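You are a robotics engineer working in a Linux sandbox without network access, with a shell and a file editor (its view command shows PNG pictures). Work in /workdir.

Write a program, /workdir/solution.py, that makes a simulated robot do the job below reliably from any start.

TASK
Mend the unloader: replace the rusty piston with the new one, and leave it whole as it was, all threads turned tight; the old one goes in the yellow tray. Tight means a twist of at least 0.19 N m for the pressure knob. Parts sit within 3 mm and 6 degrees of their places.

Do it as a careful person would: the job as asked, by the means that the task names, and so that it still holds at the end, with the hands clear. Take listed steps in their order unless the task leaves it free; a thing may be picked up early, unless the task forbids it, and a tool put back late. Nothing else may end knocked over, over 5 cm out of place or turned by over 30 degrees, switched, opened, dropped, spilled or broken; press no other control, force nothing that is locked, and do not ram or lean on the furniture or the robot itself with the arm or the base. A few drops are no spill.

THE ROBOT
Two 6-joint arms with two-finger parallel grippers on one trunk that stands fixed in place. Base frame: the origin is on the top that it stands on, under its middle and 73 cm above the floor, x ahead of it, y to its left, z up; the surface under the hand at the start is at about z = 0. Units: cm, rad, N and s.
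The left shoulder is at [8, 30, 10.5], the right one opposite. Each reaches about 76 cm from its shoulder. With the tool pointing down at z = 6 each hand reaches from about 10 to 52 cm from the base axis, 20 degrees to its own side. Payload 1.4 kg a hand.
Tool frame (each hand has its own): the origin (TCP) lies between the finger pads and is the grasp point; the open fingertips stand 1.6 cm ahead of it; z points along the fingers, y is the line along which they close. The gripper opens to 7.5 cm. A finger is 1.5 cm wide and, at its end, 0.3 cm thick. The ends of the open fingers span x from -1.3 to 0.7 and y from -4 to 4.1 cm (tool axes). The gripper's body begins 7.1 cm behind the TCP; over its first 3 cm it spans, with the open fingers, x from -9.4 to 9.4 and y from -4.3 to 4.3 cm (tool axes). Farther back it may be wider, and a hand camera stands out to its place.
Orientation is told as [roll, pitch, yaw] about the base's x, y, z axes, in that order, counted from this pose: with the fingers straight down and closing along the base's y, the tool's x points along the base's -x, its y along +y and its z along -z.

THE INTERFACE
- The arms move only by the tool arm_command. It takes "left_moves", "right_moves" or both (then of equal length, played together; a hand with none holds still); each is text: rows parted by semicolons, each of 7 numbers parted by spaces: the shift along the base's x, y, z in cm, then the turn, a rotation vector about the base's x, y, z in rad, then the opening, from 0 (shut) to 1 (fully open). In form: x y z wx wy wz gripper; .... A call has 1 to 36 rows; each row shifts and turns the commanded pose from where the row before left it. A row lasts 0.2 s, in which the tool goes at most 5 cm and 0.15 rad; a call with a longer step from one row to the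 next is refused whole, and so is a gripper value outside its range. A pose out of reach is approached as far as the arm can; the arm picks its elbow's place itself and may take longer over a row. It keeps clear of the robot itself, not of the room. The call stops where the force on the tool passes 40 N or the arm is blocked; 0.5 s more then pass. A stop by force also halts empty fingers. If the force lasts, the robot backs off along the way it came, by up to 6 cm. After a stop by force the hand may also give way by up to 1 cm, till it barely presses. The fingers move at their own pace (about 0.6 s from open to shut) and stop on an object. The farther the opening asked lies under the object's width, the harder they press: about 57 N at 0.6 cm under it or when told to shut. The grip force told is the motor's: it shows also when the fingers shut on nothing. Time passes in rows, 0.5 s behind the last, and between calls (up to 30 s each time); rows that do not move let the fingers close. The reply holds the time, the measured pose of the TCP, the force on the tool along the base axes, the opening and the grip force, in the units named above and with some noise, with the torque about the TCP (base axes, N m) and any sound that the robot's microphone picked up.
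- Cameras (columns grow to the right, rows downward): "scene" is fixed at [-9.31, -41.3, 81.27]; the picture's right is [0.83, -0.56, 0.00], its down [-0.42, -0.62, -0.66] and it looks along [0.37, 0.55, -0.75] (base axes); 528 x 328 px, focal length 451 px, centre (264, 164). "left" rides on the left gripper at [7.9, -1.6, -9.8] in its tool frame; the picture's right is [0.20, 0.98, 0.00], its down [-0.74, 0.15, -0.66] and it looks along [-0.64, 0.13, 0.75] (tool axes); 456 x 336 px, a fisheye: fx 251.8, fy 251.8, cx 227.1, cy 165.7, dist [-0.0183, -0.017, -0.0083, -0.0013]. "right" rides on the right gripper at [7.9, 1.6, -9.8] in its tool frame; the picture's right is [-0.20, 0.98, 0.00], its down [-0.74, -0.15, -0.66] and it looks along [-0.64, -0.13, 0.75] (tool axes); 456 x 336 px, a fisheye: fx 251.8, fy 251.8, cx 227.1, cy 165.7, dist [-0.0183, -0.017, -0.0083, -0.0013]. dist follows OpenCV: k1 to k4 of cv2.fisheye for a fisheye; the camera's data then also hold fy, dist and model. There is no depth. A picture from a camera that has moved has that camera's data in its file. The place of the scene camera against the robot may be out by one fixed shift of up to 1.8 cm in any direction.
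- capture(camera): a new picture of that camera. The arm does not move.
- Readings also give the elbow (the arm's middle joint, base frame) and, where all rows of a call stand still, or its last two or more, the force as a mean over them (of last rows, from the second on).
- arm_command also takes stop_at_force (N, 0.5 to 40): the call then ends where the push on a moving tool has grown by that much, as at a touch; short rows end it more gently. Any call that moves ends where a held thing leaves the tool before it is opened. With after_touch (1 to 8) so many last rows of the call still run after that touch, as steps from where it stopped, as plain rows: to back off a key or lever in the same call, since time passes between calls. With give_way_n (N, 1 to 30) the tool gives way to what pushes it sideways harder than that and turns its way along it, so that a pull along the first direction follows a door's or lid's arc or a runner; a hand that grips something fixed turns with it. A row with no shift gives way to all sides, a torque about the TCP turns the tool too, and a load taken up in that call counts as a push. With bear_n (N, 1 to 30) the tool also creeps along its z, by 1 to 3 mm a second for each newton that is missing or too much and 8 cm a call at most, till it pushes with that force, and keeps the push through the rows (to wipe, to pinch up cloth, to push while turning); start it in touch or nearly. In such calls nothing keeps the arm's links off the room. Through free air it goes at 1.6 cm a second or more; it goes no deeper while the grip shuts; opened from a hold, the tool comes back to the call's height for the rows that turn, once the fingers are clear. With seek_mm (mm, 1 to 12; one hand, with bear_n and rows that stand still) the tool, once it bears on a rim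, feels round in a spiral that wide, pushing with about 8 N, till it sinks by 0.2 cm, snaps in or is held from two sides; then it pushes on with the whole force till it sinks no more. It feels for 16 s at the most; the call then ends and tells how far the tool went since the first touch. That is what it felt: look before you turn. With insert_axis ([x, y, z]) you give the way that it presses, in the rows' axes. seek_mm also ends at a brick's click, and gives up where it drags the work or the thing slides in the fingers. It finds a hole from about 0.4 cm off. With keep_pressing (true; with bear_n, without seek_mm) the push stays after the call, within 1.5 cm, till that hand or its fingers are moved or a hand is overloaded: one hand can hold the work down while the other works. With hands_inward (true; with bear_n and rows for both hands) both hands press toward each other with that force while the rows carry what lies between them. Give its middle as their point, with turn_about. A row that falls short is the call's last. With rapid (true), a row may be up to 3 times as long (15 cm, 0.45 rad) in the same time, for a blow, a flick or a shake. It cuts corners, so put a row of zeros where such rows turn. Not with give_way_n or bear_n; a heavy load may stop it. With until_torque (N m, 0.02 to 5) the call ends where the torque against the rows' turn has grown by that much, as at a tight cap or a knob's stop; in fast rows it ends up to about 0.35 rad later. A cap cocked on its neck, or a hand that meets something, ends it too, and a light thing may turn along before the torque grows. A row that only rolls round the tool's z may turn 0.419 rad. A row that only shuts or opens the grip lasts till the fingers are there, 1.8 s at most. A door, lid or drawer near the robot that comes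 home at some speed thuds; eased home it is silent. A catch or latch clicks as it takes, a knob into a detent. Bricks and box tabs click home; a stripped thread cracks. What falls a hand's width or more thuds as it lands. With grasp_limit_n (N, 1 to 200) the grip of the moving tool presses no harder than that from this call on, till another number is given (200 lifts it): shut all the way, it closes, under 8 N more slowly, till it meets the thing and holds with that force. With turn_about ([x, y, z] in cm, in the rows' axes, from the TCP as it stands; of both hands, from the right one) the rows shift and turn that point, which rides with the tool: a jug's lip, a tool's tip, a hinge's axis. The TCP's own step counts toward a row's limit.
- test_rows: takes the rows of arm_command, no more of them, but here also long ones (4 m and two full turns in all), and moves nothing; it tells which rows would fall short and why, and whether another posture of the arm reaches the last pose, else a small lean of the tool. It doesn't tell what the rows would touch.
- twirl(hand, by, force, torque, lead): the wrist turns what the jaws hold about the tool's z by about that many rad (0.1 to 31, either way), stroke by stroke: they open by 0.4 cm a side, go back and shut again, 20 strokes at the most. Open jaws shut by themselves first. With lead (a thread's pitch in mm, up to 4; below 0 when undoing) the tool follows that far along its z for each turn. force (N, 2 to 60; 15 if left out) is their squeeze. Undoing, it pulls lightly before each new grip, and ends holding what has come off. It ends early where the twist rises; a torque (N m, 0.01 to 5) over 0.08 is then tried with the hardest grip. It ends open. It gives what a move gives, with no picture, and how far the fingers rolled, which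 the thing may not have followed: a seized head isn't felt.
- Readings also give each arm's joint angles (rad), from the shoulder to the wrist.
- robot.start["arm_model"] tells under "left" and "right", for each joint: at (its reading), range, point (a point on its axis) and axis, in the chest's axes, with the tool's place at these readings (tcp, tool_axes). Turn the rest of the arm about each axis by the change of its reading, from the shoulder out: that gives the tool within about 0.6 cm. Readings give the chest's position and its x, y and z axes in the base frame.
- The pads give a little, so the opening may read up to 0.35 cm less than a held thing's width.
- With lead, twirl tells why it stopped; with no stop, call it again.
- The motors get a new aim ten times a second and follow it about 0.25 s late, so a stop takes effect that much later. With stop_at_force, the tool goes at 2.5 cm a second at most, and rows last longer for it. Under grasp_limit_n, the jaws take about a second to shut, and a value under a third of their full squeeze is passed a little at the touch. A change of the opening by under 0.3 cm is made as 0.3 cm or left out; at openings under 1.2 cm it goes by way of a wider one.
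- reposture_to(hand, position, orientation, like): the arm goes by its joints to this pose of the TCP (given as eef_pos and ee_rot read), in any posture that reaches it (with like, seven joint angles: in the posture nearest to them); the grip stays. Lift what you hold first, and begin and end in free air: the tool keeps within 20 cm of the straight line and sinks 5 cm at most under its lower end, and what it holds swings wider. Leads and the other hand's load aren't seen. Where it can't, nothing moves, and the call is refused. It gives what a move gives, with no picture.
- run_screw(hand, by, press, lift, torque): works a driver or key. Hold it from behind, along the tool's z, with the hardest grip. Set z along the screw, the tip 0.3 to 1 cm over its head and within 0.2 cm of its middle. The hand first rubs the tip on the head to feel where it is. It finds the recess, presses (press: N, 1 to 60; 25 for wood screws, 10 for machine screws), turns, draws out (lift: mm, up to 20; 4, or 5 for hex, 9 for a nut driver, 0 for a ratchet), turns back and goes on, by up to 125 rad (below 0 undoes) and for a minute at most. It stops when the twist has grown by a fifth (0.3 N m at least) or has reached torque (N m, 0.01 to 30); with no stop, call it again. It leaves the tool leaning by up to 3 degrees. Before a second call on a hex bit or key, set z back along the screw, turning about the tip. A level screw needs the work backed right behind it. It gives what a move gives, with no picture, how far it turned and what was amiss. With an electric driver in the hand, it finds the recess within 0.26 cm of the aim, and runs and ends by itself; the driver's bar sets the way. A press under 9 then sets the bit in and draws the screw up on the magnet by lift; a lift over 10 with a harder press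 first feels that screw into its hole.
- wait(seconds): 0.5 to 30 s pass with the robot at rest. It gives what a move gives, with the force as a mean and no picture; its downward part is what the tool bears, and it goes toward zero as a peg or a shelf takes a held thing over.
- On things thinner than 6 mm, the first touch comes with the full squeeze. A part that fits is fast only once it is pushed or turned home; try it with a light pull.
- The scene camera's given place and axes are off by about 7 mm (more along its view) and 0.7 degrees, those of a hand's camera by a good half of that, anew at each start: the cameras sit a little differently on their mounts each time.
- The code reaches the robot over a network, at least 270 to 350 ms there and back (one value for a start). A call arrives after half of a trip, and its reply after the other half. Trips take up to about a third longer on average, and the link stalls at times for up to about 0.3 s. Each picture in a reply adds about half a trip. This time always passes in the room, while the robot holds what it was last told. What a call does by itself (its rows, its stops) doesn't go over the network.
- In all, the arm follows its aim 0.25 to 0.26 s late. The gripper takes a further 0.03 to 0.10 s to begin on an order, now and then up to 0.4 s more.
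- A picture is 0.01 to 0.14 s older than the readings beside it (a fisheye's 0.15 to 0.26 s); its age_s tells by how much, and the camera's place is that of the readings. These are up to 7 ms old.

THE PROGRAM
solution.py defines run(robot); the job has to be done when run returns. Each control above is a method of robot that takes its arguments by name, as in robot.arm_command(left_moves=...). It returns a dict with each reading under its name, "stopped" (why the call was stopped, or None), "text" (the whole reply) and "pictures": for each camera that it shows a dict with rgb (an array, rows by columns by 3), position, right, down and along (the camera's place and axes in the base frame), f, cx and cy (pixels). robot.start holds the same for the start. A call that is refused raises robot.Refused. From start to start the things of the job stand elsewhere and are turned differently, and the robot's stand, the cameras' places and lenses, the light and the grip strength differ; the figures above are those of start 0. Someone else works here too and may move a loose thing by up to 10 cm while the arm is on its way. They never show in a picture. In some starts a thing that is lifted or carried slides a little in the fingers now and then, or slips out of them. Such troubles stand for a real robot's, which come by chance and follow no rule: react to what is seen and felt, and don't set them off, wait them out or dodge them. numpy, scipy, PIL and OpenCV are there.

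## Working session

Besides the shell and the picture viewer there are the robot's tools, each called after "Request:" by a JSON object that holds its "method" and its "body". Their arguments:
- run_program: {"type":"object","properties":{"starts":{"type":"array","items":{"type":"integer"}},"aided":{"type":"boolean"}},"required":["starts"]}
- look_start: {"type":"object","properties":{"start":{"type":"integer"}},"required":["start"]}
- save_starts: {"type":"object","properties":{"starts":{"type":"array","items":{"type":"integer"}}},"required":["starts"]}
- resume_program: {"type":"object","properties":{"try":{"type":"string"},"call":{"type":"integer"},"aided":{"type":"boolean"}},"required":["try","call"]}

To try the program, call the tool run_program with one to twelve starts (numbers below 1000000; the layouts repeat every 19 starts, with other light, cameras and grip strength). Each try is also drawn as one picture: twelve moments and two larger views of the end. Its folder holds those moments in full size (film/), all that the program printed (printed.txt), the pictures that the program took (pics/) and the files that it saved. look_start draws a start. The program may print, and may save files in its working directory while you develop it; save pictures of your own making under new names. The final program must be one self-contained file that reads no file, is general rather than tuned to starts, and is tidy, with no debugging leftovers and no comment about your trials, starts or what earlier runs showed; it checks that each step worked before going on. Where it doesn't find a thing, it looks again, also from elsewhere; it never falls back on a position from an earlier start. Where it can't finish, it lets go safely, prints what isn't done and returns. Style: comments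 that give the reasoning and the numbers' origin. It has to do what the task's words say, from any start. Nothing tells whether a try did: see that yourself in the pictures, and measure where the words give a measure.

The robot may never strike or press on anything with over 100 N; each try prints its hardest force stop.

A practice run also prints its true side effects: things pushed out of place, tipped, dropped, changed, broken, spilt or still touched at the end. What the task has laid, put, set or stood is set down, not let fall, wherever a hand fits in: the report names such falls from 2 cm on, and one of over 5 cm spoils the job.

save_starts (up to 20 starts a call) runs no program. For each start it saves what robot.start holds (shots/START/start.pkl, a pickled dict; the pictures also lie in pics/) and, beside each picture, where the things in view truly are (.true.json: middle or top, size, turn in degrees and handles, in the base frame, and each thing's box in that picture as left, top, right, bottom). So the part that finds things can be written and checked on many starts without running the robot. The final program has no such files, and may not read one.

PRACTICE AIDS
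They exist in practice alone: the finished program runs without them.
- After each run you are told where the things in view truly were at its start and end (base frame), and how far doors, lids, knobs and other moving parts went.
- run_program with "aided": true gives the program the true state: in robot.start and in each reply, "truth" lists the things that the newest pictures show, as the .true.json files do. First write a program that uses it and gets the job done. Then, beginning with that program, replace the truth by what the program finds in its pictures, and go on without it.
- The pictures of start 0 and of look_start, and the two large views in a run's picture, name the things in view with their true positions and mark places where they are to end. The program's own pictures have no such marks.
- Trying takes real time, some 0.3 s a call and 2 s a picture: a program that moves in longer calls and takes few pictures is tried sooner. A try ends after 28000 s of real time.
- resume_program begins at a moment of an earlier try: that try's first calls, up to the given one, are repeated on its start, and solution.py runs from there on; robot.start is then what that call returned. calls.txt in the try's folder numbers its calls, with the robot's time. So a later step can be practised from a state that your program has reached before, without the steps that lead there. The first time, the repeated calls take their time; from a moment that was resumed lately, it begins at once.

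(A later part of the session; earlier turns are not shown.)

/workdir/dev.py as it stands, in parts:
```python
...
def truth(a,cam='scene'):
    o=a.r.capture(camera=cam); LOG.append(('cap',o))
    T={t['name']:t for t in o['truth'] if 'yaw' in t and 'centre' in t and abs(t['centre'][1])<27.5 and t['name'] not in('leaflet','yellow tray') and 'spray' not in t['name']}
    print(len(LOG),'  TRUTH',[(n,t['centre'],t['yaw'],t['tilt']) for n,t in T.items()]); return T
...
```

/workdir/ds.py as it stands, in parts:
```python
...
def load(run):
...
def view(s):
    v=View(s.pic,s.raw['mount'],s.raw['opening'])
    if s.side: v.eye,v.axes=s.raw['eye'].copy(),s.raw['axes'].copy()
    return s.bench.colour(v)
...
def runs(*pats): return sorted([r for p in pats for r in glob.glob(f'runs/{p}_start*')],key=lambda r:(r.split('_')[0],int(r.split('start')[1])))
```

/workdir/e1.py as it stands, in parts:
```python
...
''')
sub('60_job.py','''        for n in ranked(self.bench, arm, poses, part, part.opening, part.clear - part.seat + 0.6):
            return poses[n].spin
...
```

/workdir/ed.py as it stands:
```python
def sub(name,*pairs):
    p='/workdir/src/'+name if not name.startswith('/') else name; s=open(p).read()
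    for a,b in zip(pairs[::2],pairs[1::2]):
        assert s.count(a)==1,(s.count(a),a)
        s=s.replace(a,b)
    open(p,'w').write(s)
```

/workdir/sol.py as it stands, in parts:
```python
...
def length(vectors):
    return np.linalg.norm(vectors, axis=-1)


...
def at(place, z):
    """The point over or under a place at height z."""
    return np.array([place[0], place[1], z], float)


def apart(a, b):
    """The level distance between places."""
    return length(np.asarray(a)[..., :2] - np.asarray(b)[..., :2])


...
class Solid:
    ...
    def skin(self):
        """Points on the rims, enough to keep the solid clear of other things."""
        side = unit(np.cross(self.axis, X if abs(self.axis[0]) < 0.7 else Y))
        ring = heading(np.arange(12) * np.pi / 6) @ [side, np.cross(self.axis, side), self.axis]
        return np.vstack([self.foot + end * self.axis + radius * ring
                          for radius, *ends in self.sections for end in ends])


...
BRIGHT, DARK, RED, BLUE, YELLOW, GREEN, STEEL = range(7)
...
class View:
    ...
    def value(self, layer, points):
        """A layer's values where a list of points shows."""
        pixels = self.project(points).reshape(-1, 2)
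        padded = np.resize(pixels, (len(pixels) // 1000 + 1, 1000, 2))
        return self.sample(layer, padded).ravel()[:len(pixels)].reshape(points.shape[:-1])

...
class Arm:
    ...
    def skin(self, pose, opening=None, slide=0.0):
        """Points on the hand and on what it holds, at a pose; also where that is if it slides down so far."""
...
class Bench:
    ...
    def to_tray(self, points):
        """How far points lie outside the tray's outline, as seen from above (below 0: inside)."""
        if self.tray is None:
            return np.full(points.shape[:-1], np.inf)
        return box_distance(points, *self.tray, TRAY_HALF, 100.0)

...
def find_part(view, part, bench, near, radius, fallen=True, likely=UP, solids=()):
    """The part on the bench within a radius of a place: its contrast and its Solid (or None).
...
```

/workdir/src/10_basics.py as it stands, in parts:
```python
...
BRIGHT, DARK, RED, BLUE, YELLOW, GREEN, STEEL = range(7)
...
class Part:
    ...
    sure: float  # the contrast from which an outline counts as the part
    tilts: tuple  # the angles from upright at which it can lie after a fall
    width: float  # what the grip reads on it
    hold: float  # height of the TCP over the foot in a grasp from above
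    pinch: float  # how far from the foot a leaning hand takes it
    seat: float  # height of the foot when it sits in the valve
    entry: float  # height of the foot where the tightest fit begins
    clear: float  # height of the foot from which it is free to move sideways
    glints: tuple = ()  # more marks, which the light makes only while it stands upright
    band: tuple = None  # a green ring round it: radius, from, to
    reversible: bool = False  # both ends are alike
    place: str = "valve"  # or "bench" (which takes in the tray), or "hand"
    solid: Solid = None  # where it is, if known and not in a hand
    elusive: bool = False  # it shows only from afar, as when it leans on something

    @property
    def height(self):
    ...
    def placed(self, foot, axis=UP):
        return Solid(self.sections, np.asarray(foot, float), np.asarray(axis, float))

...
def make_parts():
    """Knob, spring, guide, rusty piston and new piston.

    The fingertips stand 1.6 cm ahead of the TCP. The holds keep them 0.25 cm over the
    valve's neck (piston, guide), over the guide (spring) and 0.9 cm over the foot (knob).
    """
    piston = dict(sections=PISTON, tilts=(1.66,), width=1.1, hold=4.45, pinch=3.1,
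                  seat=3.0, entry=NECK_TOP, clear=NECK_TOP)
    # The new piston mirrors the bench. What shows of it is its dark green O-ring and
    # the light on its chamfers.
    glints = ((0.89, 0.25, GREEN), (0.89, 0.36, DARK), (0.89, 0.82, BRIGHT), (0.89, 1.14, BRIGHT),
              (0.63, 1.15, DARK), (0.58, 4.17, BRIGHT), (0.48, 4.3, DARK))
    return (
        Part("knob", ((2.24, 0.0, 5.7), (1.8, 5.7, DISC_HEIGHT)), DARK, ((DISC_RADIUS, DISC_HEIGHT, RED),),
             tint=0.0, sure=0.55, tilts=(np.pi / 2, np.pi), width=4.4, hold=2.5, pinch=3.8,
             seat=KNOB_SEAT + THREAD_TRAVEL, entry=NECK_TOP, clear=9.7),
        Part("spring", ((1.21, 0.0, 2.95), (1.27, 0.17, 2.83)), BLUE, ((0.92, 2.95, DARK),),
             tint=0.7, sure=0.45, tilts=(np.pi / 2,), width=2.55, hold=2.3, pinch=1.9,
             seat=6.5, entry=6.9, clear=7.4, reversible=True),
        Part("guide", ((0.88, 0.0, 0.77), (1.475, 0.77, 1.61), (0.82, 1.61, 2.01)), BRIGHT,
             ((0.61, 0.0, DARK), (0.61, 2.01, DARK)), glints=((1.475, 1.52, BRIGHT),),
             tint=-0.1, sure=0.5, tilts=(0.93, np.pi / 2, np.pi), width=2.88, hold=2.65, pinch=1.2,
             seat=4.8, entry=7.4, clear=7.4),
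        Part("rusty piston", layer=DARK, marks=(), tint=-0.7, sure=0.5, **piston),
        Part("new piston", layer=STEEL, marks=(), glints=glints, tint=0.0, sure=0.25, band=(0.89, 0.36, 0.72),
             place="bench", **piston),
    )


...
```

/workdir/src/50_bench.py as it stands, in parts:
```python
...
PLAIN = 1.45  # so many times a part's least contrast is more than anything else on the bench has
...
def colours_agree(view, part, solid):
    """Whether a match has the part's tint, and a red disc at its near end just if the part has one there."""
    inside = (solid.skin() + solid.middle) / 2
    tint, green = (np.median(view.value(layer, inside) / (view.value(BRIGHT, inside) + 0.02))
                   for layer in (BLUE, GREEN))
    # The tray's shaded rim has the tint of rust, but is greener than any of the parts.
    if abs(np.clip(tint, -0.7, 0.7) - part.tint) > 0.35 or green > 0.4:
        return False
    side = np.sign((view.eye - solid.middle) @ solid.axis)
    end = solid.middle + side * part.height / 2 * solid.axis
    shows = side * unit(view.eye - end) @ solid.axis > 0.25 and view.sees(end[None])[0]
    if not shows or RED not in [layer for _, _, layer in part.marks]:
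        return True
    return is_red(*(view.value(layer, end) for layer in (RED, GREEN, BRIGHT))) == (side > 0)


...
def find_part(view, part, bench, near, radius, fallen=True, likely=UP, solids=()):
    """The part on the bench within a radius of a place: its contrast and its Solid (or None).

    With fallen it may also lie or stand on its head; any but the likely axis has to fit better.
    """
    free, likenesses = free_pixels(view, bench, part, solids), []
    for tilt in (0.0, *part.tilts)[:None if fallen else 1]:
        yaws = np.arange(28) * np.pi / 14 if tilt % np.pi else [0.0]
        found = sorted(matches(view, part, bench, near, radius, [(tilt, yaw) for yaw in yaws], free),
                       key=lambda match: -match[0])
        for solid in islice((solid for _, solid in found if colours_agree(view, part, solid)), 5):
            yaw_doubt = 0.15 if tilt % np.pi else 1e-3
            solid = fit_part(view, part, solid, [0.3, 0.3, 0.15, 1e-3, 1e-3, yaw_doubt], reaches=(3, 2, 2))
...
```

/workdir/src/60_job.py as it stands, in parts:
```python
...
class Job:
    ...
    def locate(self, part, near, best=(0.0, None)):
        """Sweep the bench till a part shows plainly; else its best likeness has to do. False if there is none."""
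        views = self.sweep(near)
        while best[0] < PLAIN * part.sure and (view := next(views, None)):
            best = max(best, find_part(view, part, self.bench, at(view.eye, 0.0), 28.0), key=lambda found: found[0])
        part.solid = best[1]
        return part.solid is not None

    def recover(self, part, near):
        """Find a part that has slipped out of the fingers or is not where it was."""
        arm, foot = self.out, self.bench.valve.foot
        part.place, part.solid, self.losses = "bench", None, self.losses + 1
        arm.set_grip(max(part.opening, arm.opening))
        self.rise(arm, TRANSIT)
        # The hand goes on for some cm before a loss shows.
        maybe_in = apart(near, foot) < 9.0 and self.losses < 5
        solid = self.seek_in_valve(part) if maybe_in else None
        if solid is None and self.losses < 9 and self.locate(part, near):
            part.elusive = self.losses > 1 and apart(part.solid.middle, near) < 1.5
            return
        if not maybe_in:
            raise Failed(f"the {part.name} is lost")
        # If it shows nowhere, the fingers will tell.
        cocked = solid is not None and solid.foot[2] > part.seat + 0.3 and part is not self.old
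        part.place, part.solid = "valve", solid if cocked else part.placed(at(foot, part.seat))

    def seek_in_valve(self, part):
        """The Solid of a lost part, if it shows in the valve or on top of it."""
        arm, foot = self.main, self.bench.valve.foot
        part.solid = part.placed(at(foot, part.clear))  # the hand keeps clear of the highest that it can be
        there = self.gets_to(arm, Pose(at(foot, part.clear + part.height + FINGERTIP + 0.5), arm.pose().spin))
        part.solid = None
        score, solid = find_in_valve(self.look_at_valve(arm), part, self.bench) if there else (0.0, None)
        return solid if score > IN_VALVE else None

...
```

View /workdir/v/a.png

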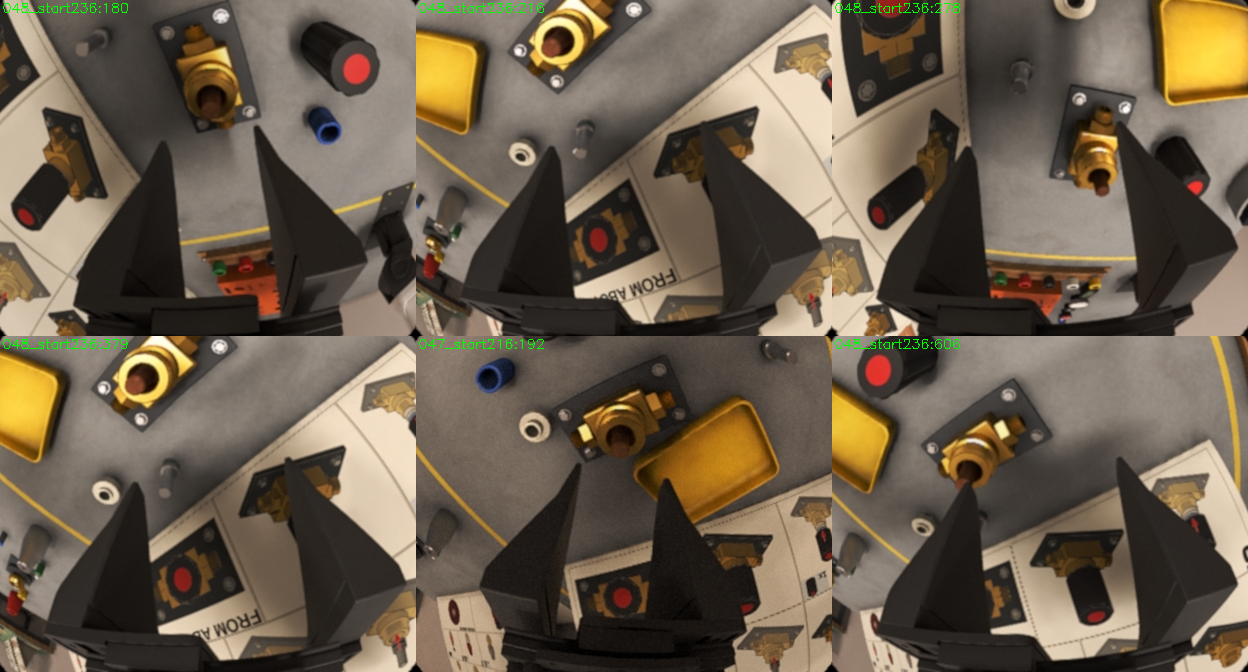

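```bash
cd /workdir && cat src/20_view.py; cat ds.py
```

```text
# ---------------------------------------------------------------------------- pictures

# Points along edges, the direction out of the thing at each, and the layer to look in.
Outline = namedtuple("Outline", "points outward layers")
# The shift and turn that bring an outline onto its edges, the share of its points that
# found one, and the information matrix of the six numbers.
Fit = namedtuple("Fit", "shift turn share information")


def outline_of(points, outward, layer):
    return Outline(points, np.broadcast_to(outward, points.shape), np.full(len(points), layer))


def joined(outlines):
    return Outline(*map(np.concatenate, zip(*outlines)))


def kept(outline, keep):
    return Outline(*(column[keep] for column in outline))


def picture_axes(picture):
    columns = np.array([picture["right"], picture["down"], picture["along"]]).T
    return Rotation.from_matrix(columns).as_matrix()


class View:
    """A picture and the camera that took it; a hand's camera also knows its mount and grip."""

    def __init__(self, picture, mount=None, opening=None):
        self.rgb = np.asarray(picture["rgb"], np.float32)
        self.size = np.array(self.rgb.shape[1::-1])
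        self.focal = np.array([picture["f"], picture.get("fy", picture["f"])])
        self.centre = np.array([picture["cx"], picture["cy"]])
        self.dist = picture["dist"] if picture.get("model") == "fisheye" else None
        self.eye, self.axes = np.array(picture["position"], float), picture_axes(picture)
        self.mount, self.opening = mount, opening
        self.set_colours(np.median(self.rgb, (0, 1)))

    def set_colours(self, grey):
        """Make the layers, in units of the bench's grey, which takes out light and cast."""
        red, green, blue = np.moveaxis(cv2.GaussianBlur(self.rgb, (0, 0), 0.6) / (grey + 1), -1, 0)
        bright = (red + green + blue) / 3
        faint_green = 5 * cv2.GaussianBlur(green - (red + blue) / 2, (0, 0), 0.8)  # for the O-ring
        self.layers = np.array([bright, -bright, red - (green + blue) / 2, blue - (red + green) / 2,
                                (red + green) / 2 - blue, faint_green, bright], np.float32)

    def _lens(self, angle):
        return 1 + sum(k * angle ** (2 * n + 2) for n, k in enumerate(self.dist))

    def project(self, points):
        local = (points - self.eye) @ self.axes
        if self.dist is None:
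            scale = 1 / np.maximum(local[..., 2], 1e-6)
        else:
            radius = length(local[..., :2]) + 1e-12
            angle = np.minimum(np.arctan2(radius, local[..., 2]), 1.3)  # the lens ends sooner
            scale = angle * self._lens(angle) / radius
        return self.centre + self.focal * local[..., :2] * scale[..., None]

    def rays(self, pixels):
        flat = (pixels - self.centre) / self.focal
        angle = radius = length(flat)[..., None]
        if self.dist is None:
            angle = np.arctan(radius)
        else:
            for _ in range(8):
                angle = radius / self._lens(np.minimum(angle, 1.3))
        return np.concatenate([unit(flat) * np.sin(angle), np.cos(angle)], -1) @ self.axes.T

    def on_level(self, pixels, z):
        """Where the pixels' rays meet the level plane at height z."""
        rays = self.rays(pixels)
        return self.eye + rays * (z - self.eye[2]) / np.minimum(rays[..., 2:], -1e-6)

    def sample(self, layers, pixels):
        """Layer values at an array of pixels with two leading axes."""
        u, v = np.moveaxis(np.clip(pixels, 1, self.size - 2), -1, 0)
        stack = self.layers.reshape(-1, self.size[0])
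        return cv2.remap(stack, np.float32(u), np.float32(v + layers * self.size[1]), cv2.INTER_CUBIC)

    def value(self, layer, points):
        """A layer's values where a list of points shows."""
        pixels = self.project(points).reshape(-1, 2)
        padded = np.resize(pixels, (len(pixels) // 1000 + 1, 1000, 2))
        return self.sample(layer, padded).ravel()[:len(pixels)].reshape(points.shape[:-1])

    def sees(self, points, solids=(), margin=0.15):
        """Which points are in the picture and hidden by neither the hand nor the solids."""
        pixels = self.project(points)
        seen = ((pixels > 3) & (pixels < self.size - 4)).all(-1)
        if self.dist is not None:
            seen &= length(pixels - self.centre) < 0.49 * self.size[0]  # the fisheye's circle
        if self.mount is not None:
            eye, axes = self.mount
            lines = (points[seen] - self.eye) @ self.axes @ axes.T
            # The hand lies between 5 and 15 cm from its camera.
            steps = np.minimum(np.arange(5.0, 15.1, 0.4), length(lines)[:, None] - 2 * margin)
            along = eye + unit(lines)[:, None] * steps[..., None]
            seen[seen] = ~inside_hand(along, self.opening, margin).any(1)
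        for solid in solids:
            seen &= ~solid.crosses(self.eye, points, margin)
        return seen

    def edges(self, outline):
        """An outline's pixels and their outward normals in the picture."""
        pixels = self.project(outline.points)
        rays = unit(outline.points - self.eye)
        return pixels, unit(self.project(outline.points + 0.01 * np.cross(
            rays, np.cross(outline.outward, rays))) - pixels)


def squared_to_sight(points, tangents, outward, eye):
    """The direction out of an edge that is square both to the edge and to the sight line."""
    normals = unit(np.cross(tangents, points - eye))
    return normals * np.where((normals * outward).sum(-1) < 0, -1, 1)[:, None]


def circle_outline(centre, axis, radius, layer, eye, count):
    side = unit(np.cross(axis, centre - eye) + 1e-6 * X)
    spokes = heading((np.arange(count) + 0.5) * 2 * np.pi / count) @ [side, np.cross(axis, side), axis]
    points = centre + radius * spokes
    return outline_of(points, squared_to_sight(points, np.cross(axis, spokes), spokes, eye), layer)


def contrast(view, outline, pixels, normals, gap, free=None):
    """For each row of pixels, how well it parts the inside from the outside, from -1 to 1.

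    Each point counts up to a step of 0.2 greys, so that a few strong edges cannot win.
    With a mask, only free pixels count; a row may lose a third of its points unpunished.
    """
    steps = (view.sample(outline.layers, pixels - gap * normals)
             - view.sample(outline.layers, pixels + gap * normals))
    steps = np.clip(np.where(outline.layers == STEEL, abs(steps), steps) / 0.2, -1, 1)
    if free is None:
        return steps.mean(1)
    counts = cv2.remap(free, np.float32(pixels), None, cv2.INTER_NEAREST)
    return (steps * counts).sum(1) / np.maximum(counts.sum(1), 0.67 * steps.shape[1])


def contrast_in_place(view, outline, free=None):
    pixels, normals = view.edges(outline)
    return contrast(view, outline, pixels[None], normals, 1.3, free)[0]


def strongest_edges(view, layers, pixels, normals, reach):
    """Offset along its normal (pixels) and strength of the best edge near each pixel."""
    offsets = span(reach + 1, 0.5)
    line = pixels[:, None] + offsets[:, None] * normals[:, None]
    aside = normals[:, None, ::-1] * [1, -1]
    profile = np.mean([view.sample(layers[:, None], line + k * aside) for k in (-1, 0, 1)], 0)
    fall = profile[:, :-2] - profile[:, 2:]
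    fall = np.where(layers[:, None] == STEEL, abs(fall), fall)
    best = 1 + np.argmax(fall[:, 1:-1] * np.exp(-0.5 * (offsets[2:-2] / reach) ** 2), 1)
    before, peak, after = (fall[np.arange(len(best)), best + k] for k in (-1, 0, 1))
    fraction = 0.5 * (before - after) / np.minimum(before - 2 * peak + after, -1e-9)
    return offsets[best + 1] + 0.5 * np.clip(fraction, -1, 1), peak


def fit_outline(view, outline, pivot, sigma, axes=np.eye(3), reaches=(5, 3, 2, 2)):
    """Move an outline rigidly onto the picture's edges.

    sigma is the doubt in its shift along and its turn about the given axes through the pivot.
    """
    prior = np.diag(1 / np.square(sigma))
    move, information = np.zeros(6), np.zeros((6, 6))
    if len(outline.points) < 10:
        return Fit(move[:3], np.eye(3), 0.0, information)

    def moved():
        spin = turn(axes @ move[3:])
        points = (outline.points - pivot) @ spin.T + pivot + axes @ move[:3]
        return Outline(points, outline.outward @ spin.T, outline.layers)

    for reach in reaches:
        pixels, normals = view.edges(moved())
        offsets, strength = strongest_edges(view, outline.layers, pixels, normals, reach)
        targets = pixels + offsets[:, None] * normals
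        # Grain alone makes falls of about 0.015 greys a pixel; from 0.07 on an edge is sure.
        trust = np.clip((strength - 0.015) / 0.055, 0, 1)
        for _ in range(4):
            points = moved().points
            misses = [((view.project(points + nudge) - targets) * normals).sum(1)
                      for nudge in np.vstack([np.zeros(3), 1e-3 * np.eye(3)])]
            miss, slopes = misses[0], (np.array(misses[1:]) - misses[0]).T / 1e-3
            jacobian = np.hstack([slopes @ axes, np.cross(points - pivot, slopes) @ axes])
            # Neighbouring points share their errors, so each counts as good to 0.6 pixel only.
            weights = trust / (1 + (4 * miss / reach) ** 2) / 0.6 ** 2
            information = jacobian.T @ (jacobian * weights[:, None])
            move -= np.linalg.solve(information + prior, jacobian.T @ (weights * miss) + prior @ move)
    share = np.mean((abs(miss) < 0.8) & (trust > 0.1))
    return Fit(axes @ move[:3], turn(axes @ move[3:]), share, information)


def shifted_onto_edges(view, outline, shifts, gap):
    """The outline at the best of the given shifts, and that shift."""
    pixels = view.project(outline.points + shifts[:, None])
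    shift = shifts[np.argmax(contrast(view, outline, pixels, view.edges(outline)[1], gap))]
    return outline._replace(points=outline.points + shift), shift


def measure_mount(view, nominal):
    """The camera's true place and axes in the tool frame, from its view of the open fingers."""
    view.eye, view.axes = nominal
    share = (np.arange(7) + 0.5)[:, None, None] / 7
    runs = np.diff(FINGER_OUTLINE, axis=0)
    points = (FINGER_OUTLINE[:-1] + share * runs).reshape(-1, 3) + view.opening / 2 * Y
    fingers = []
    for side in (1, -1):
        corners, tangents = points * [1, side, 1], np.tile(runs, (7, 1)) * [1, side, 1]
        fingers.append(outline_of(corners, side * unit(np.cross(corners - view.eye, tangents)), DARK))
    # The mount is off by about 4 mm and 0.4 degrees, by the robot's data.
    shifts = grid(span(1.2, 0.12), span(0.9, 0.1), span(1.2, 0.12))
    outline, shift = shifted_onto_edges(view, joined(fingers), shifts, 2.5)
    fit = fit_outline(view, outline, view.eye + shift, [0.4] * 3 + [0.005] * 3, reaches=(4, 3, 2, 2))
    if fit.share < 0.6:
        return None
    return view.eye - fit.turn.T @ (shift + fit.shift), fit.turn.T @ view.axes
"""dataset of logged views"""
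import pickle,glob,numpy as np,cv2
import sol
from sol import *
np.set_printoptions(suppress=True,precision=2,linewidth=200)
NAMES={'knob':'pressure knob','spring':'blue spring','guide':'piston guide','rusty piston':'rusty piston','new piston':'new piston'}
class S: pass
def steps(run):
    out=[]
    for l in open(run+'/out.txt'):
        if l.startswith('> '):
            w=l.split(); out.append((int(w[-2][1:]),' '.join(w[1:-2])))
    return out
def load(run):
    D=pickle.load(open(run+'/log.pkl','rb')); st=steps(run); out=[]
    lastb=[v['bench'] for v in D['views'] if v['bench']][-1]
    for v in D['views']:
        name,kw,o=D['log'][v['n']]; s=S(); s.run=run; s.n=v['n']; s.side=v['side']; s.raw=v
        s.step=[x for n,x in st if n<v['n'] and x.split()[0] in('take','take_from_valve','take_from_bench','park','scrap','insert','survey','set_down','recover')][-1]
        s.pic=o['pictures'][v['side'] or 'scene']; s.tool=v['tool']; s.load=v['load'] and Solid(*v['load'])
        s.parts={p.name:p for p in make_parts()}
        for n,pl,so in v['parts']: s.parts[n].place=pl; s.parts[n].solid=so and s.parts[n].placed(*so)
        b=v['bench'] or lastb; s.bench=Bench(Valve(*b['valve']),list(s.parts.values())); s.bench.tray=b['tray'] and Tray(*b['tray']); s.bench.leaflet=Edge(*b['leaflet'])
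        s.truth={}
        if o.get('truth') is not None:
            off=s.bench.valve.foot-D['valve']
            for t in o['truth']:
                for k,n in NAMES.items():
                    if t['name']==n: s.truth[k]=(np.array(t['centre'])+off,t['tilt'],t)
        out.append(s)
    return out
def view(s):
    v=View(s.pic,s.raw['mount'],s.raw['opening'])
    if s.side: v.eye,v.axes=s.raw['eye'].copy(),s.raw['axes'].copy()
    return s.bench.colour(v)
def held(s): p,a=s.tool; return Solid(s.load.sections,p+a@s.load.foot,a@s.load.axis)
def crop(v,P,half=40,scale=4,pts=(),gain=None,text=''):
    u=np.round(v.project(np.array(P,float))).astype(int); M=np.float32([[scale,0,-(u[0]-half)*scale+(scale-1)/2],[0,scale,-(u[1]-half)*scale+(scale-1)/2]])
    im=v.rgb if gain is None else v.rgb*gain
    im=np.ascontiguousarray(np.clip(cv2.warpAffine(im,M,(2*half*scale,)*2,flags=cv2.INTER_CUBIC),0,255).astype(np.uint8))
    for col,Q in zip([(0,255,0),(255,0,255),(0,255,255)],pts):
        for q in v.project(Q):
            x,y=(M@[q[0],q[1],1]).round().astype(int)
            if 0<=x<im.shape[1] and 0<=y<im.shape[0]: im[y,x]=col; im[y,min(x+1,im.shape[1]-1)]=col
    if text: cv2.putText(im,text,(2,12),0,.4,(255,255,0),1)
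    return im
def show(ims,cols,f='v/a.png'):
    h=max(i.shape[0] for i in ims); w=max(i.shape[1] for i in ims); r=-(-len(ims)//cols); o=np.zeros((r*h,cols*w,3),np.uint8)
    for k,i in enumerate(ims): o[k//cols*h:k//cols*h+i.shape[0],k%cols*w:k%cols*w+i.shape[1]]=i
    cv2.imwrite(f,o[...,::-1])
def runs(*pats): return sorted([r for p in pats for r in glob.glob(f'runs/{p}_start*')],key=lambda r:(r.split('_')[0],int(r.split('start')[1])))
```

```bash
cd /workdir && cat > t92.py <<'E'
from ds import *
import sys
def stats(v,so):
    inside=(so.skin()+so.middle)/2; b=v.value(BRIGHT,inside)+.02
    return [np.median(v.value(l,inside)/b) for l in (BLUE,GREEN,RED)]+[np.median(b)]
T=[];F=[]
for r in runs('035','036','045','047','048'):
    try: L=load(r)
    except Exception as e: continue
    cnt=0
    for s in L:
        if not s.side or s.raw['bench'] is None or s.bench.tray is None: continue
        p=s.parts['rusty piston']; t=s.truth.get('rusty piston')
        if p.place!='bench' or s.load is not None: continue
        if t and apart(t[0],s.bench.valve.foot)>3 and length(t[0]-s.raw['eye'])<30 and (t[1]>30 and cnt<8 or cnt<2):
            v=view(s); sc,so=find_part(v,p,s.bench,at(t[0],0),2.0)
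            if so is not None and apart(so.middle,t[0])<1: T.append([sc,*stats(v,so),t[1],s.bench.to_tray(t[0])<0]); cnt+=1
        if r[5:] in('048_start236','045_start212') and p.solid is None and s.n<700 and s.n%2==0:
            v=view(s); sc,so=find_part(v,p,s.bench,at(v.eye,0),28.)
            if so is not None: F.append([sc,*stats(v,so),s.n,s.bench.to_tray(so.middle)])
T=np.array(T);F=np.array(F); pickle.dump((T,F),open('t92.pkl','wb'))
print(len(T)); print(np.percentile(T[:,:5],[0,2,10,50,90,98,100],axis=0)); print(T[np.argsort(T[:,3])[:12]]); print(T[np.argsort(-T[:,2])[:8]]); print(F)
E
time python t92.py
```

```text
92
[[ 0.53 -1.09 -0.76  0.74  0.17]
 [ 0.65 -1.04 -0.74  0.75  0.19]
 [ 0.85 -0.98 -0.63  0.8   0.21]
 [ 0.96 -0.78 -0.55  0.89  0.27]
 [ 1.   -0.69 -0.45  1.1   0.33]
 [ 1.   -0.64 -0.41  1.15  0.38]
 [ 1.   -0.6  -0.41  1.18  0.49]]
[[ 1.   -0.6  -0.62  0.74  0.49  0.    1.  ]
 [ 0.97 -0.64 -0.49  0.74  0.28  0.    1.  ]
 [ 0.77 -0.63 -0.62  0.75  0.22  0.    1.  ]
 [ 0.72 -0.69 -0.53  0.78  0.21  0.    1.  ]
 [ 1.   -0.69 -0.62  0.79  0.33  0.    1.  ]
 [ 0.96 -0.69 -0.5   0.79  0.35  0.    1.  ]
 [ 0.93 -0.71 -0.52  0.79  0.3   0.    1.  ]
 [ 0.91 -0.69 -0.55  0.8   0.37  0.    1.  ]
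 [ 0.87 -0.69 -0.52  0.8   0.22  0.    1.  ]
 [ 1.   -0.69 -0.53  0.8   0.33  0.    1.  ]
 [ 0.95 -0.69 -0.58  0.8   0.32  0.    1.  ]
 [ 0.98 -0.7  -0.57  0.81  0.27  0.    1.  ]]
[[ 1.   -0.74 -0.41  0.82  0.22  0.    1.  ]
 [ 1.   -1.05 -0.41  1.12  0.21  0.    1.  ]
 [ 1.   -0.99 -0.41  1.08  0.32  0.    1.  ]
 [ 1.   -1.04 -0.41  1.12  0.26  0.    1.  ]
 [ 0.85 -0.81 -0.42  0.89  0.23  0.    1.  ]
 [ 1.   -0.83 -0.42  0.92  0.27  0.    1.  ]
 [ 0.94 -0.81 -0.42  0.89  0.25  0.    1.  ]
 [ 0.95 -0.76 -0.43  0.85  0.32  0.    1.  ]]
[[  0.72  -0.7    0.8    0.54   0.36 216.     0.52]
 [  0.67  -0.41   0.33   0.36   0.33 278.     0.42]
 [  0.65  -0.52   0.53   0.42   0.3  354.    -0.13]
 [  0.7   -0.49   0.46   0.4    0.38 436.     0.93]
 [  0.6   -0.67   0.73   0.51   0.3  482.     0.16]
 [  0.7   -0.52   0.51   0.42   0.29 552.     1.  ]
 [  0.67  -0.56   0.59   0.46   0.37 582.     1.06]
 [  0.69  -0.89   1.12   0.66   0.48 606.    -0.48]
 [  0.65  -0.51   0.49   0.41   0.28 630.     0.2 ]
 [  0.72  -0.44   0.43   0.37   0.36 698.     0.36]]
real	6m7.891s
user	6m5.317s
sys	0m1.832s
```

```bash
cd /workdir && python - <<'E'
from ed import sub
sub('60_job.py','''        cocked = solid is not None and solid.foot[2] > part.seat + 0.3 and part is not self.old
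''','''        cocked = solid is not None and solid.foot[2] > part.seat + 0.3
''','''        arm, foot = self.main, self.bench.valve.foot
        part.solid = part.placed(at(foot, part.clear))''','''        arm, foot = self.main, self.bench.valve.foot
        if part is self.old:  # rust hardly shows in the dark bore, so the fingers are to feel for it once
            return part.placed(at(foot, part.seat)) if self.losses == 1 else None
        part.solid = part.placed(at(foot, part.clear))''')
sub('10_basics.py','''    glints: tuple = ()  # more marks''','''    greenest: float = 0.4  # the most that its green layer is over its bright one
    glints: tuple = ()  # more marks''',
'''Part("rusty piston", layer=DARK, marks=(), tint=-0.7, sure=0.5, **piston),''','''Part("rusty piston", layer=DARK, marks=(), tint=-0.7, greenest=-0.15, sure=0.5, **piston),''')
sub('50_bench.py','''    # The tray's shaded rim has the tint of rust, but is greener than any of the parts.
    if abs(np.clip(tint, -0.7, 0.7) - part.tint) > 0.35 or green > 0.4:
''','''    # The tray's shaded wall has the tint of rust, but its green is over 0.3 and that of rust under -0.4.
    if abs(np.clip(tint, -0.7, 0.7) - part.tint) > 0.35 or green > part.greenest:
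''')
E
python build.py; sed -i 's/^T=np.array(T);F=np.array(F); pickle.dump.*/T=np.array(T);F=np.array(F)/' t92.py; (time python t92.py) 2>&1 | head -12; python - <<'E'
print()
E
```

```text
92
[[ 0.53 -1.09 -0.76  0.74  0.17]
 [ 0.65 -1.04 -0.74  0.75  0.19]
 [ 0.85 -0.98 -0.63  0.8   0.21]
 [ 0.96 -0.78 -0.55  0.89  0.27]
 [ 1.   -0.69 -0.45  1.1   0.33]
 [ 1.   -0.64 -0.41  1.15  0.38]
 [ 1.   -0.6  -0.41  1.18  0.49]]
[[ 1.   -0.6  -0.62  0.74  0.49  0.    1.  ]
 [ 0.97 -0.64 -0.49  0.74  0.28  0.    1.  ]
 [ 0.77 -0.63 -0.62  0.75  0.22  0.    1.  ]
 [ 0.72 -0.69 -0.53  0.78  0.21  0.    1.  ]
```

```bash
cd /workdir && for s in 227 228 229 230 231 232 233 234 235 237 238; do echo "== $s"; grep -E "DROP|The .*\.|TIGHT|Planning|INVALVE .*|GRASP .*(pitch -?0\.[1-9]|None)" runs/048_start$s/out.txt | grep -v "on purpose" | cut -c1-90 | awk '/DROP/{c=0} c++<7' | tr '\n' '|' | cut -c1-900; echo; done
```

```text
== 227
  DROP lifting spring 3 of 4|  INVALVE spring #112 0.97 [-0.08  0.    6.5 ]|The rusty piston has slipped out of the fingers.|  INVALVE rusty piston #181 0.46 [-0.3  -0.15  5.6 ]|  DROP moving new piston valve 5 of 14|  GRASP new piston left spin 0.74 pitch 0.7 op 4.4|  INVALVE new piston #325 0.60 [0.08 0.08 3.  ]|  INVALVE new piston #341 0.89 [-0.08 -0.08  3.2 ]|  INVALVE new piston #343 0.91 [-0.08  0.    3.2 ]|  INVALVE guide #362 1.00 [0.  0.  4.6]|  INVALVE guide #378 0.90 [-0.08 -0.08  4.8 ]|

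== 228
  DROP lifting spring 2 of 4|  INVALVE spring #111 0.98 [-0.08  0.    6.5 ]|  DROP moving new piston valve 2 of 13|  GRASP new piston right spin 0.79 pitch 0.7 op 4.4|  INVALVE new piston #269 0.55 [-0.08  0.    3.  ]|  INVALVE new piston #289 0.81 [-0.08 -0.08  3.2 ]|  INVALVE new piston #292 0.77 [-0.08  0.    3.  ]|  INVALVE guide #307 1.00 [0.  0.  4.6]|  INVALVE guide #323 0.56 [0.   0.08 4.  ]|

== 229
  DROP moving knob bench 5 of 16|  INVALVE knob #97 0.26 [-0.08 -0.08  4.8 ]|  INVALVE new piston #267 0.39 [ 0.08 -0.08  3.2 ]|  DROP moving guide valve 5 of 15|  INVALVE new piston #303 0.45 [0.08 0.   2.4 ]|  INVALVE new piston #305 0.74 [0.   0.08 3.  ]|  INVALVE guide #320 0.87 [0.   0.08 4.8 ]|  INVALVE guide #337 0.71 [0.   0.08 4.  ]|  INVALVE guide #341 0.74 [0.   0.08 4.8 ]|  INVALVE spring #355 0.82 [0.   0.08 6.7 ]|

== 230
  INVALVE new piston #211 0.66 [-0.08  0.    3.  ]|  DROP moving guide valve 4 of 15|  GRASP guide left spin 0.45 pitch 0.7 op 5.6|  GRASP guide left spin -1.89 pitch 0.3 op 5.6|  GRASP guide left spin -1.76 pitch 0.3 op 5.6|  INVALVE new piston #346 0.95 [0.  0.  3.6]|  INVALVE new piston #352 0.86 [-0.12 -0.12  3.4 ]|  INVALVE guide #370 1.00 [0.  0.  4.6]|  DROP moving knob valve 5 of 28|  INVALVE spring #438 0.91 [-0.08 -0.08  6.7 ]|  INVALVE spring #442 0.94 [-0.08 -0.08  6.7 ]|The knob holds 0.54 N m after 4.00 turns.|  INVALVE knob #507 0.83 [-0.08 -0.08  4.4 ]|

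== 231
  DROP moving knob bench 0 of 20|  INVALVE knob #94 0.76 [0.   0.08 4.8 ]|  INVALVE new piston #236 0.66 [0.   0.08 3.  ]|  DROP moving guide valve 2 of 17|  INVALVE new piston #272 0.87 [0.   0.06 3.4 ]|  INVALVE new piston #274 0.63 [0.   0.08 2.8 ]|  INVALVE new piston #285 0.83 [0.08 0.08 3.2 ]|  INVALVE new piston #291 0.91 [0.08 0.08 3.2 ]|  INVALVE guide #308 0.75 [0.   0.08 4.8 ]|  INVALVE guide #324 0.90 [-0.08  0.08  4.8 ]|

== 232
  DROP lifting knob 6 of 10|  INVALVE knob #86 0.86 [0.  0.  4.8]|  INVALVE new piston #254 0.54 [-0.08 -0.08  3.2 ]|  INVALVE new piston #270 0.68 [0.08 0.   3.  ]|  INVALVE new piston #272 0.95 [-0.08 -0.08  3.  ]|  INVALVE guide #289 0.98 [ 0.   -0.08  4.8 ]|  DROP moving spring valve 2 of 15|  GRASP spring left spin -1.01 pitch 0.7 op 5.1|  INVALVE guide #383 0.94 [-0.08 -0.08  5.  ]|  INVALVE guide #387 0.94 [-0.08 -0.08  5.  ]|  INVALVE spring #400 0.96 [ 0.   -0.08  6.7 ]|  INVALVE spring #415 0.88 [ 0.24 -0.24  7.3 ]|  INVALVE spring #417 0.90 [ 0.24 -0.24  7.3 ]|

== 233
  DROP lifting rusty piston 5 of 7|  INVALVE rusty piston #166 0.67 [0.   0.08 4.8 ]|  INVALVE new piston #221 0.66 [ 0.08 -0.08  2.8 ]|  INVALVE new piston #238 0.81 [0.   0.09 3.6 ]|  INVALVE new piston #240 0.61 [0.   0.08 3.  ]|  INVALVE guide #257 0.38 [0.   0.08 4.8 ]|  DROP moving spring valve 4 of 15|  INVALVE guide #291 0.73 [0.   0.08 4.  ]|  INVALVE guide #292 0.72 [0.   0.08 4.  ]|  INVALVE spring #304 0.95 [0.   0.08 6.7 ]|  INVALVE spring #321 0.91 [-0.06 -0.12  6.9 ]|  INVALVE spring #322 0.92 [-0.06 -0.12  6.9 ]|The knob holds 0.80 N m after 3.99 turns.|

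== 234
  DROP moving knob bench 2 of 30|  INVALVE knob #94 0.90 [0.08 0.   5.  ]|  DROP lifting spring 2 of 4|  INVALVE spring #133 1.00 [0.  0.  6.3]|  INVALVE new piston #260 0.56 [ 0.   -0.08  3.  ]|  INVALVE new piston #277 0.66 [0.  0.  3.2]|  INVALVE new piston #283 0.61 [0. 0. 3.]|  INVALVE guide #299 0.49 [ 0.08 -0.08  4.8 ]|  INVALVE guide #316 0.83 [ 0.   -0.08  4.8 ]|

== 235
  INVALVE new piston #213 0.66 [0.  0.  2.8]|  DROP moving guide valve 1 of 15|  INVALVE new piston #255 0.75 [0.   0.06 3.4 ]|  INVALVE new piston #257 0.68 [-0.08  0.08  3.  ]|  INVALVE guide #272 0.83 [0.   0.08 4.8 ]|  DROP moving spring valve 3 of 15|  INVALVE guide #306 0.95 [-0.08  0.    4.8 ]|  INVALVE guide #308 0.95 [-0.08  0.    4.8 ]|  INVALVE spring #319 0.97 [-0.08  0.    6.5 ]|  INVALVE spring #336 0.94 [-0.08 -0.08  6.7 ]|  INVALVE spring #338 0.93 [-0.08 -0.08  6.7 ]|The knob holds 0.84 N m after 4.00 turns.|

== 237
  DROP lifting spring 3 of 4|  INVALVE spring #115 1.00 [0.  0.  6.5]|  DROP lifting rusty piston 4 of 7|  INVALVE rusty piston #183 0.47 [-0.3   0.15  5.6 ]|  INVALVE new piston #240 0.66 [ 0.08 -0.08  2.8 ]|  INVALVE new piston #256 0.88 [-0.18  0.09  3.6 ]|  INVALVE new piston #260 0.89 [-0.12  0.12  3.4 ]|  INVALVE guide #277 0.95 [0.   0.08 4.8 ]|  INVALVE guide #293 0.92 [-0.08  0.    4.8 ]|

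== 238
  DROP moving knob bench 0 of 29|  INVALVE knob #97 0.82 [0.  0.  4.8]|  DROP moving rusty piston tray 2 of 15|  INVALVE rusty piston #198 0.46 [-0.23  0.23  5.6 ]|  INVALVE new piston #289 0.62 [0.08 0.   2.8 ]|  INVALVE new piston #308 0.78 [-0.12  0.    3.4 ]|  INVALVE new piston #309 0.81 [-0.12  0.    3.4 ]|  INVALVE guide #324 0.94 [-0.08  0.08  4.8 ]|  INVALVE guide #340 0.71 [-0.08 -0.08  4.  ]|
```

```bash
cd /workdir && python - <<'E'
from ed import sub
sub('60_job.py','''        """Sweep the bench till a part shows plainly; else its best likeness has to do. False if there is none."""
''','''        """Sweep the bench till a part shows plainly; else its best likeness has to do. Gives its contrast, or 0."""
''','''        return part.solid is not None

    def recover''','''        return 0.0 if part.solid is None else best[0]

    def recover''',
'''        if solid is None and self.losses < 9 and self.locate(part, near):
            part.elusive = self.losses > 1 and apart(part.solid.middle, near) < 1.5
''','''        if solid is None and self.losses < 9 and (score := self.locate(part, near)):
            part.elusive = self.losses > 1 and score > PLAIN * part.sure and apart(part.solid.middle, near) < 1.5
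''')
sub('50_bench.py','''    With fallen it may also lie or stand on its head; any but the likely axis has to fit better.
''','''    With fallen it may also lie or stand on its head. Any but the likely axis counts a little less.
''')
E
python build.py; cat > t93.py <<'E'
from ds import *
for r in ('runs/048_start236','runs/045_start212'):
    n=0
    for s in load(r):
        p=s.parts['rusty piston']
        if s.side and p.place=='bench' and p.solid is None and s.n<470:
            v=view(s); sc,so=find_part(v,p,s.bench,at(v.eye,0),28.); n+=1
            if so is not None: print(r,s.n,sc,so.middle)
    print(r,n,'views')
E
time python t93.py; python build.py dev RANDOM=2 EARLY
```

```text
runs/048_start236 84 views
runs/045_start212 19 views
real	6m48.431s
user	6m47.716s
sys	0m0.735s
```

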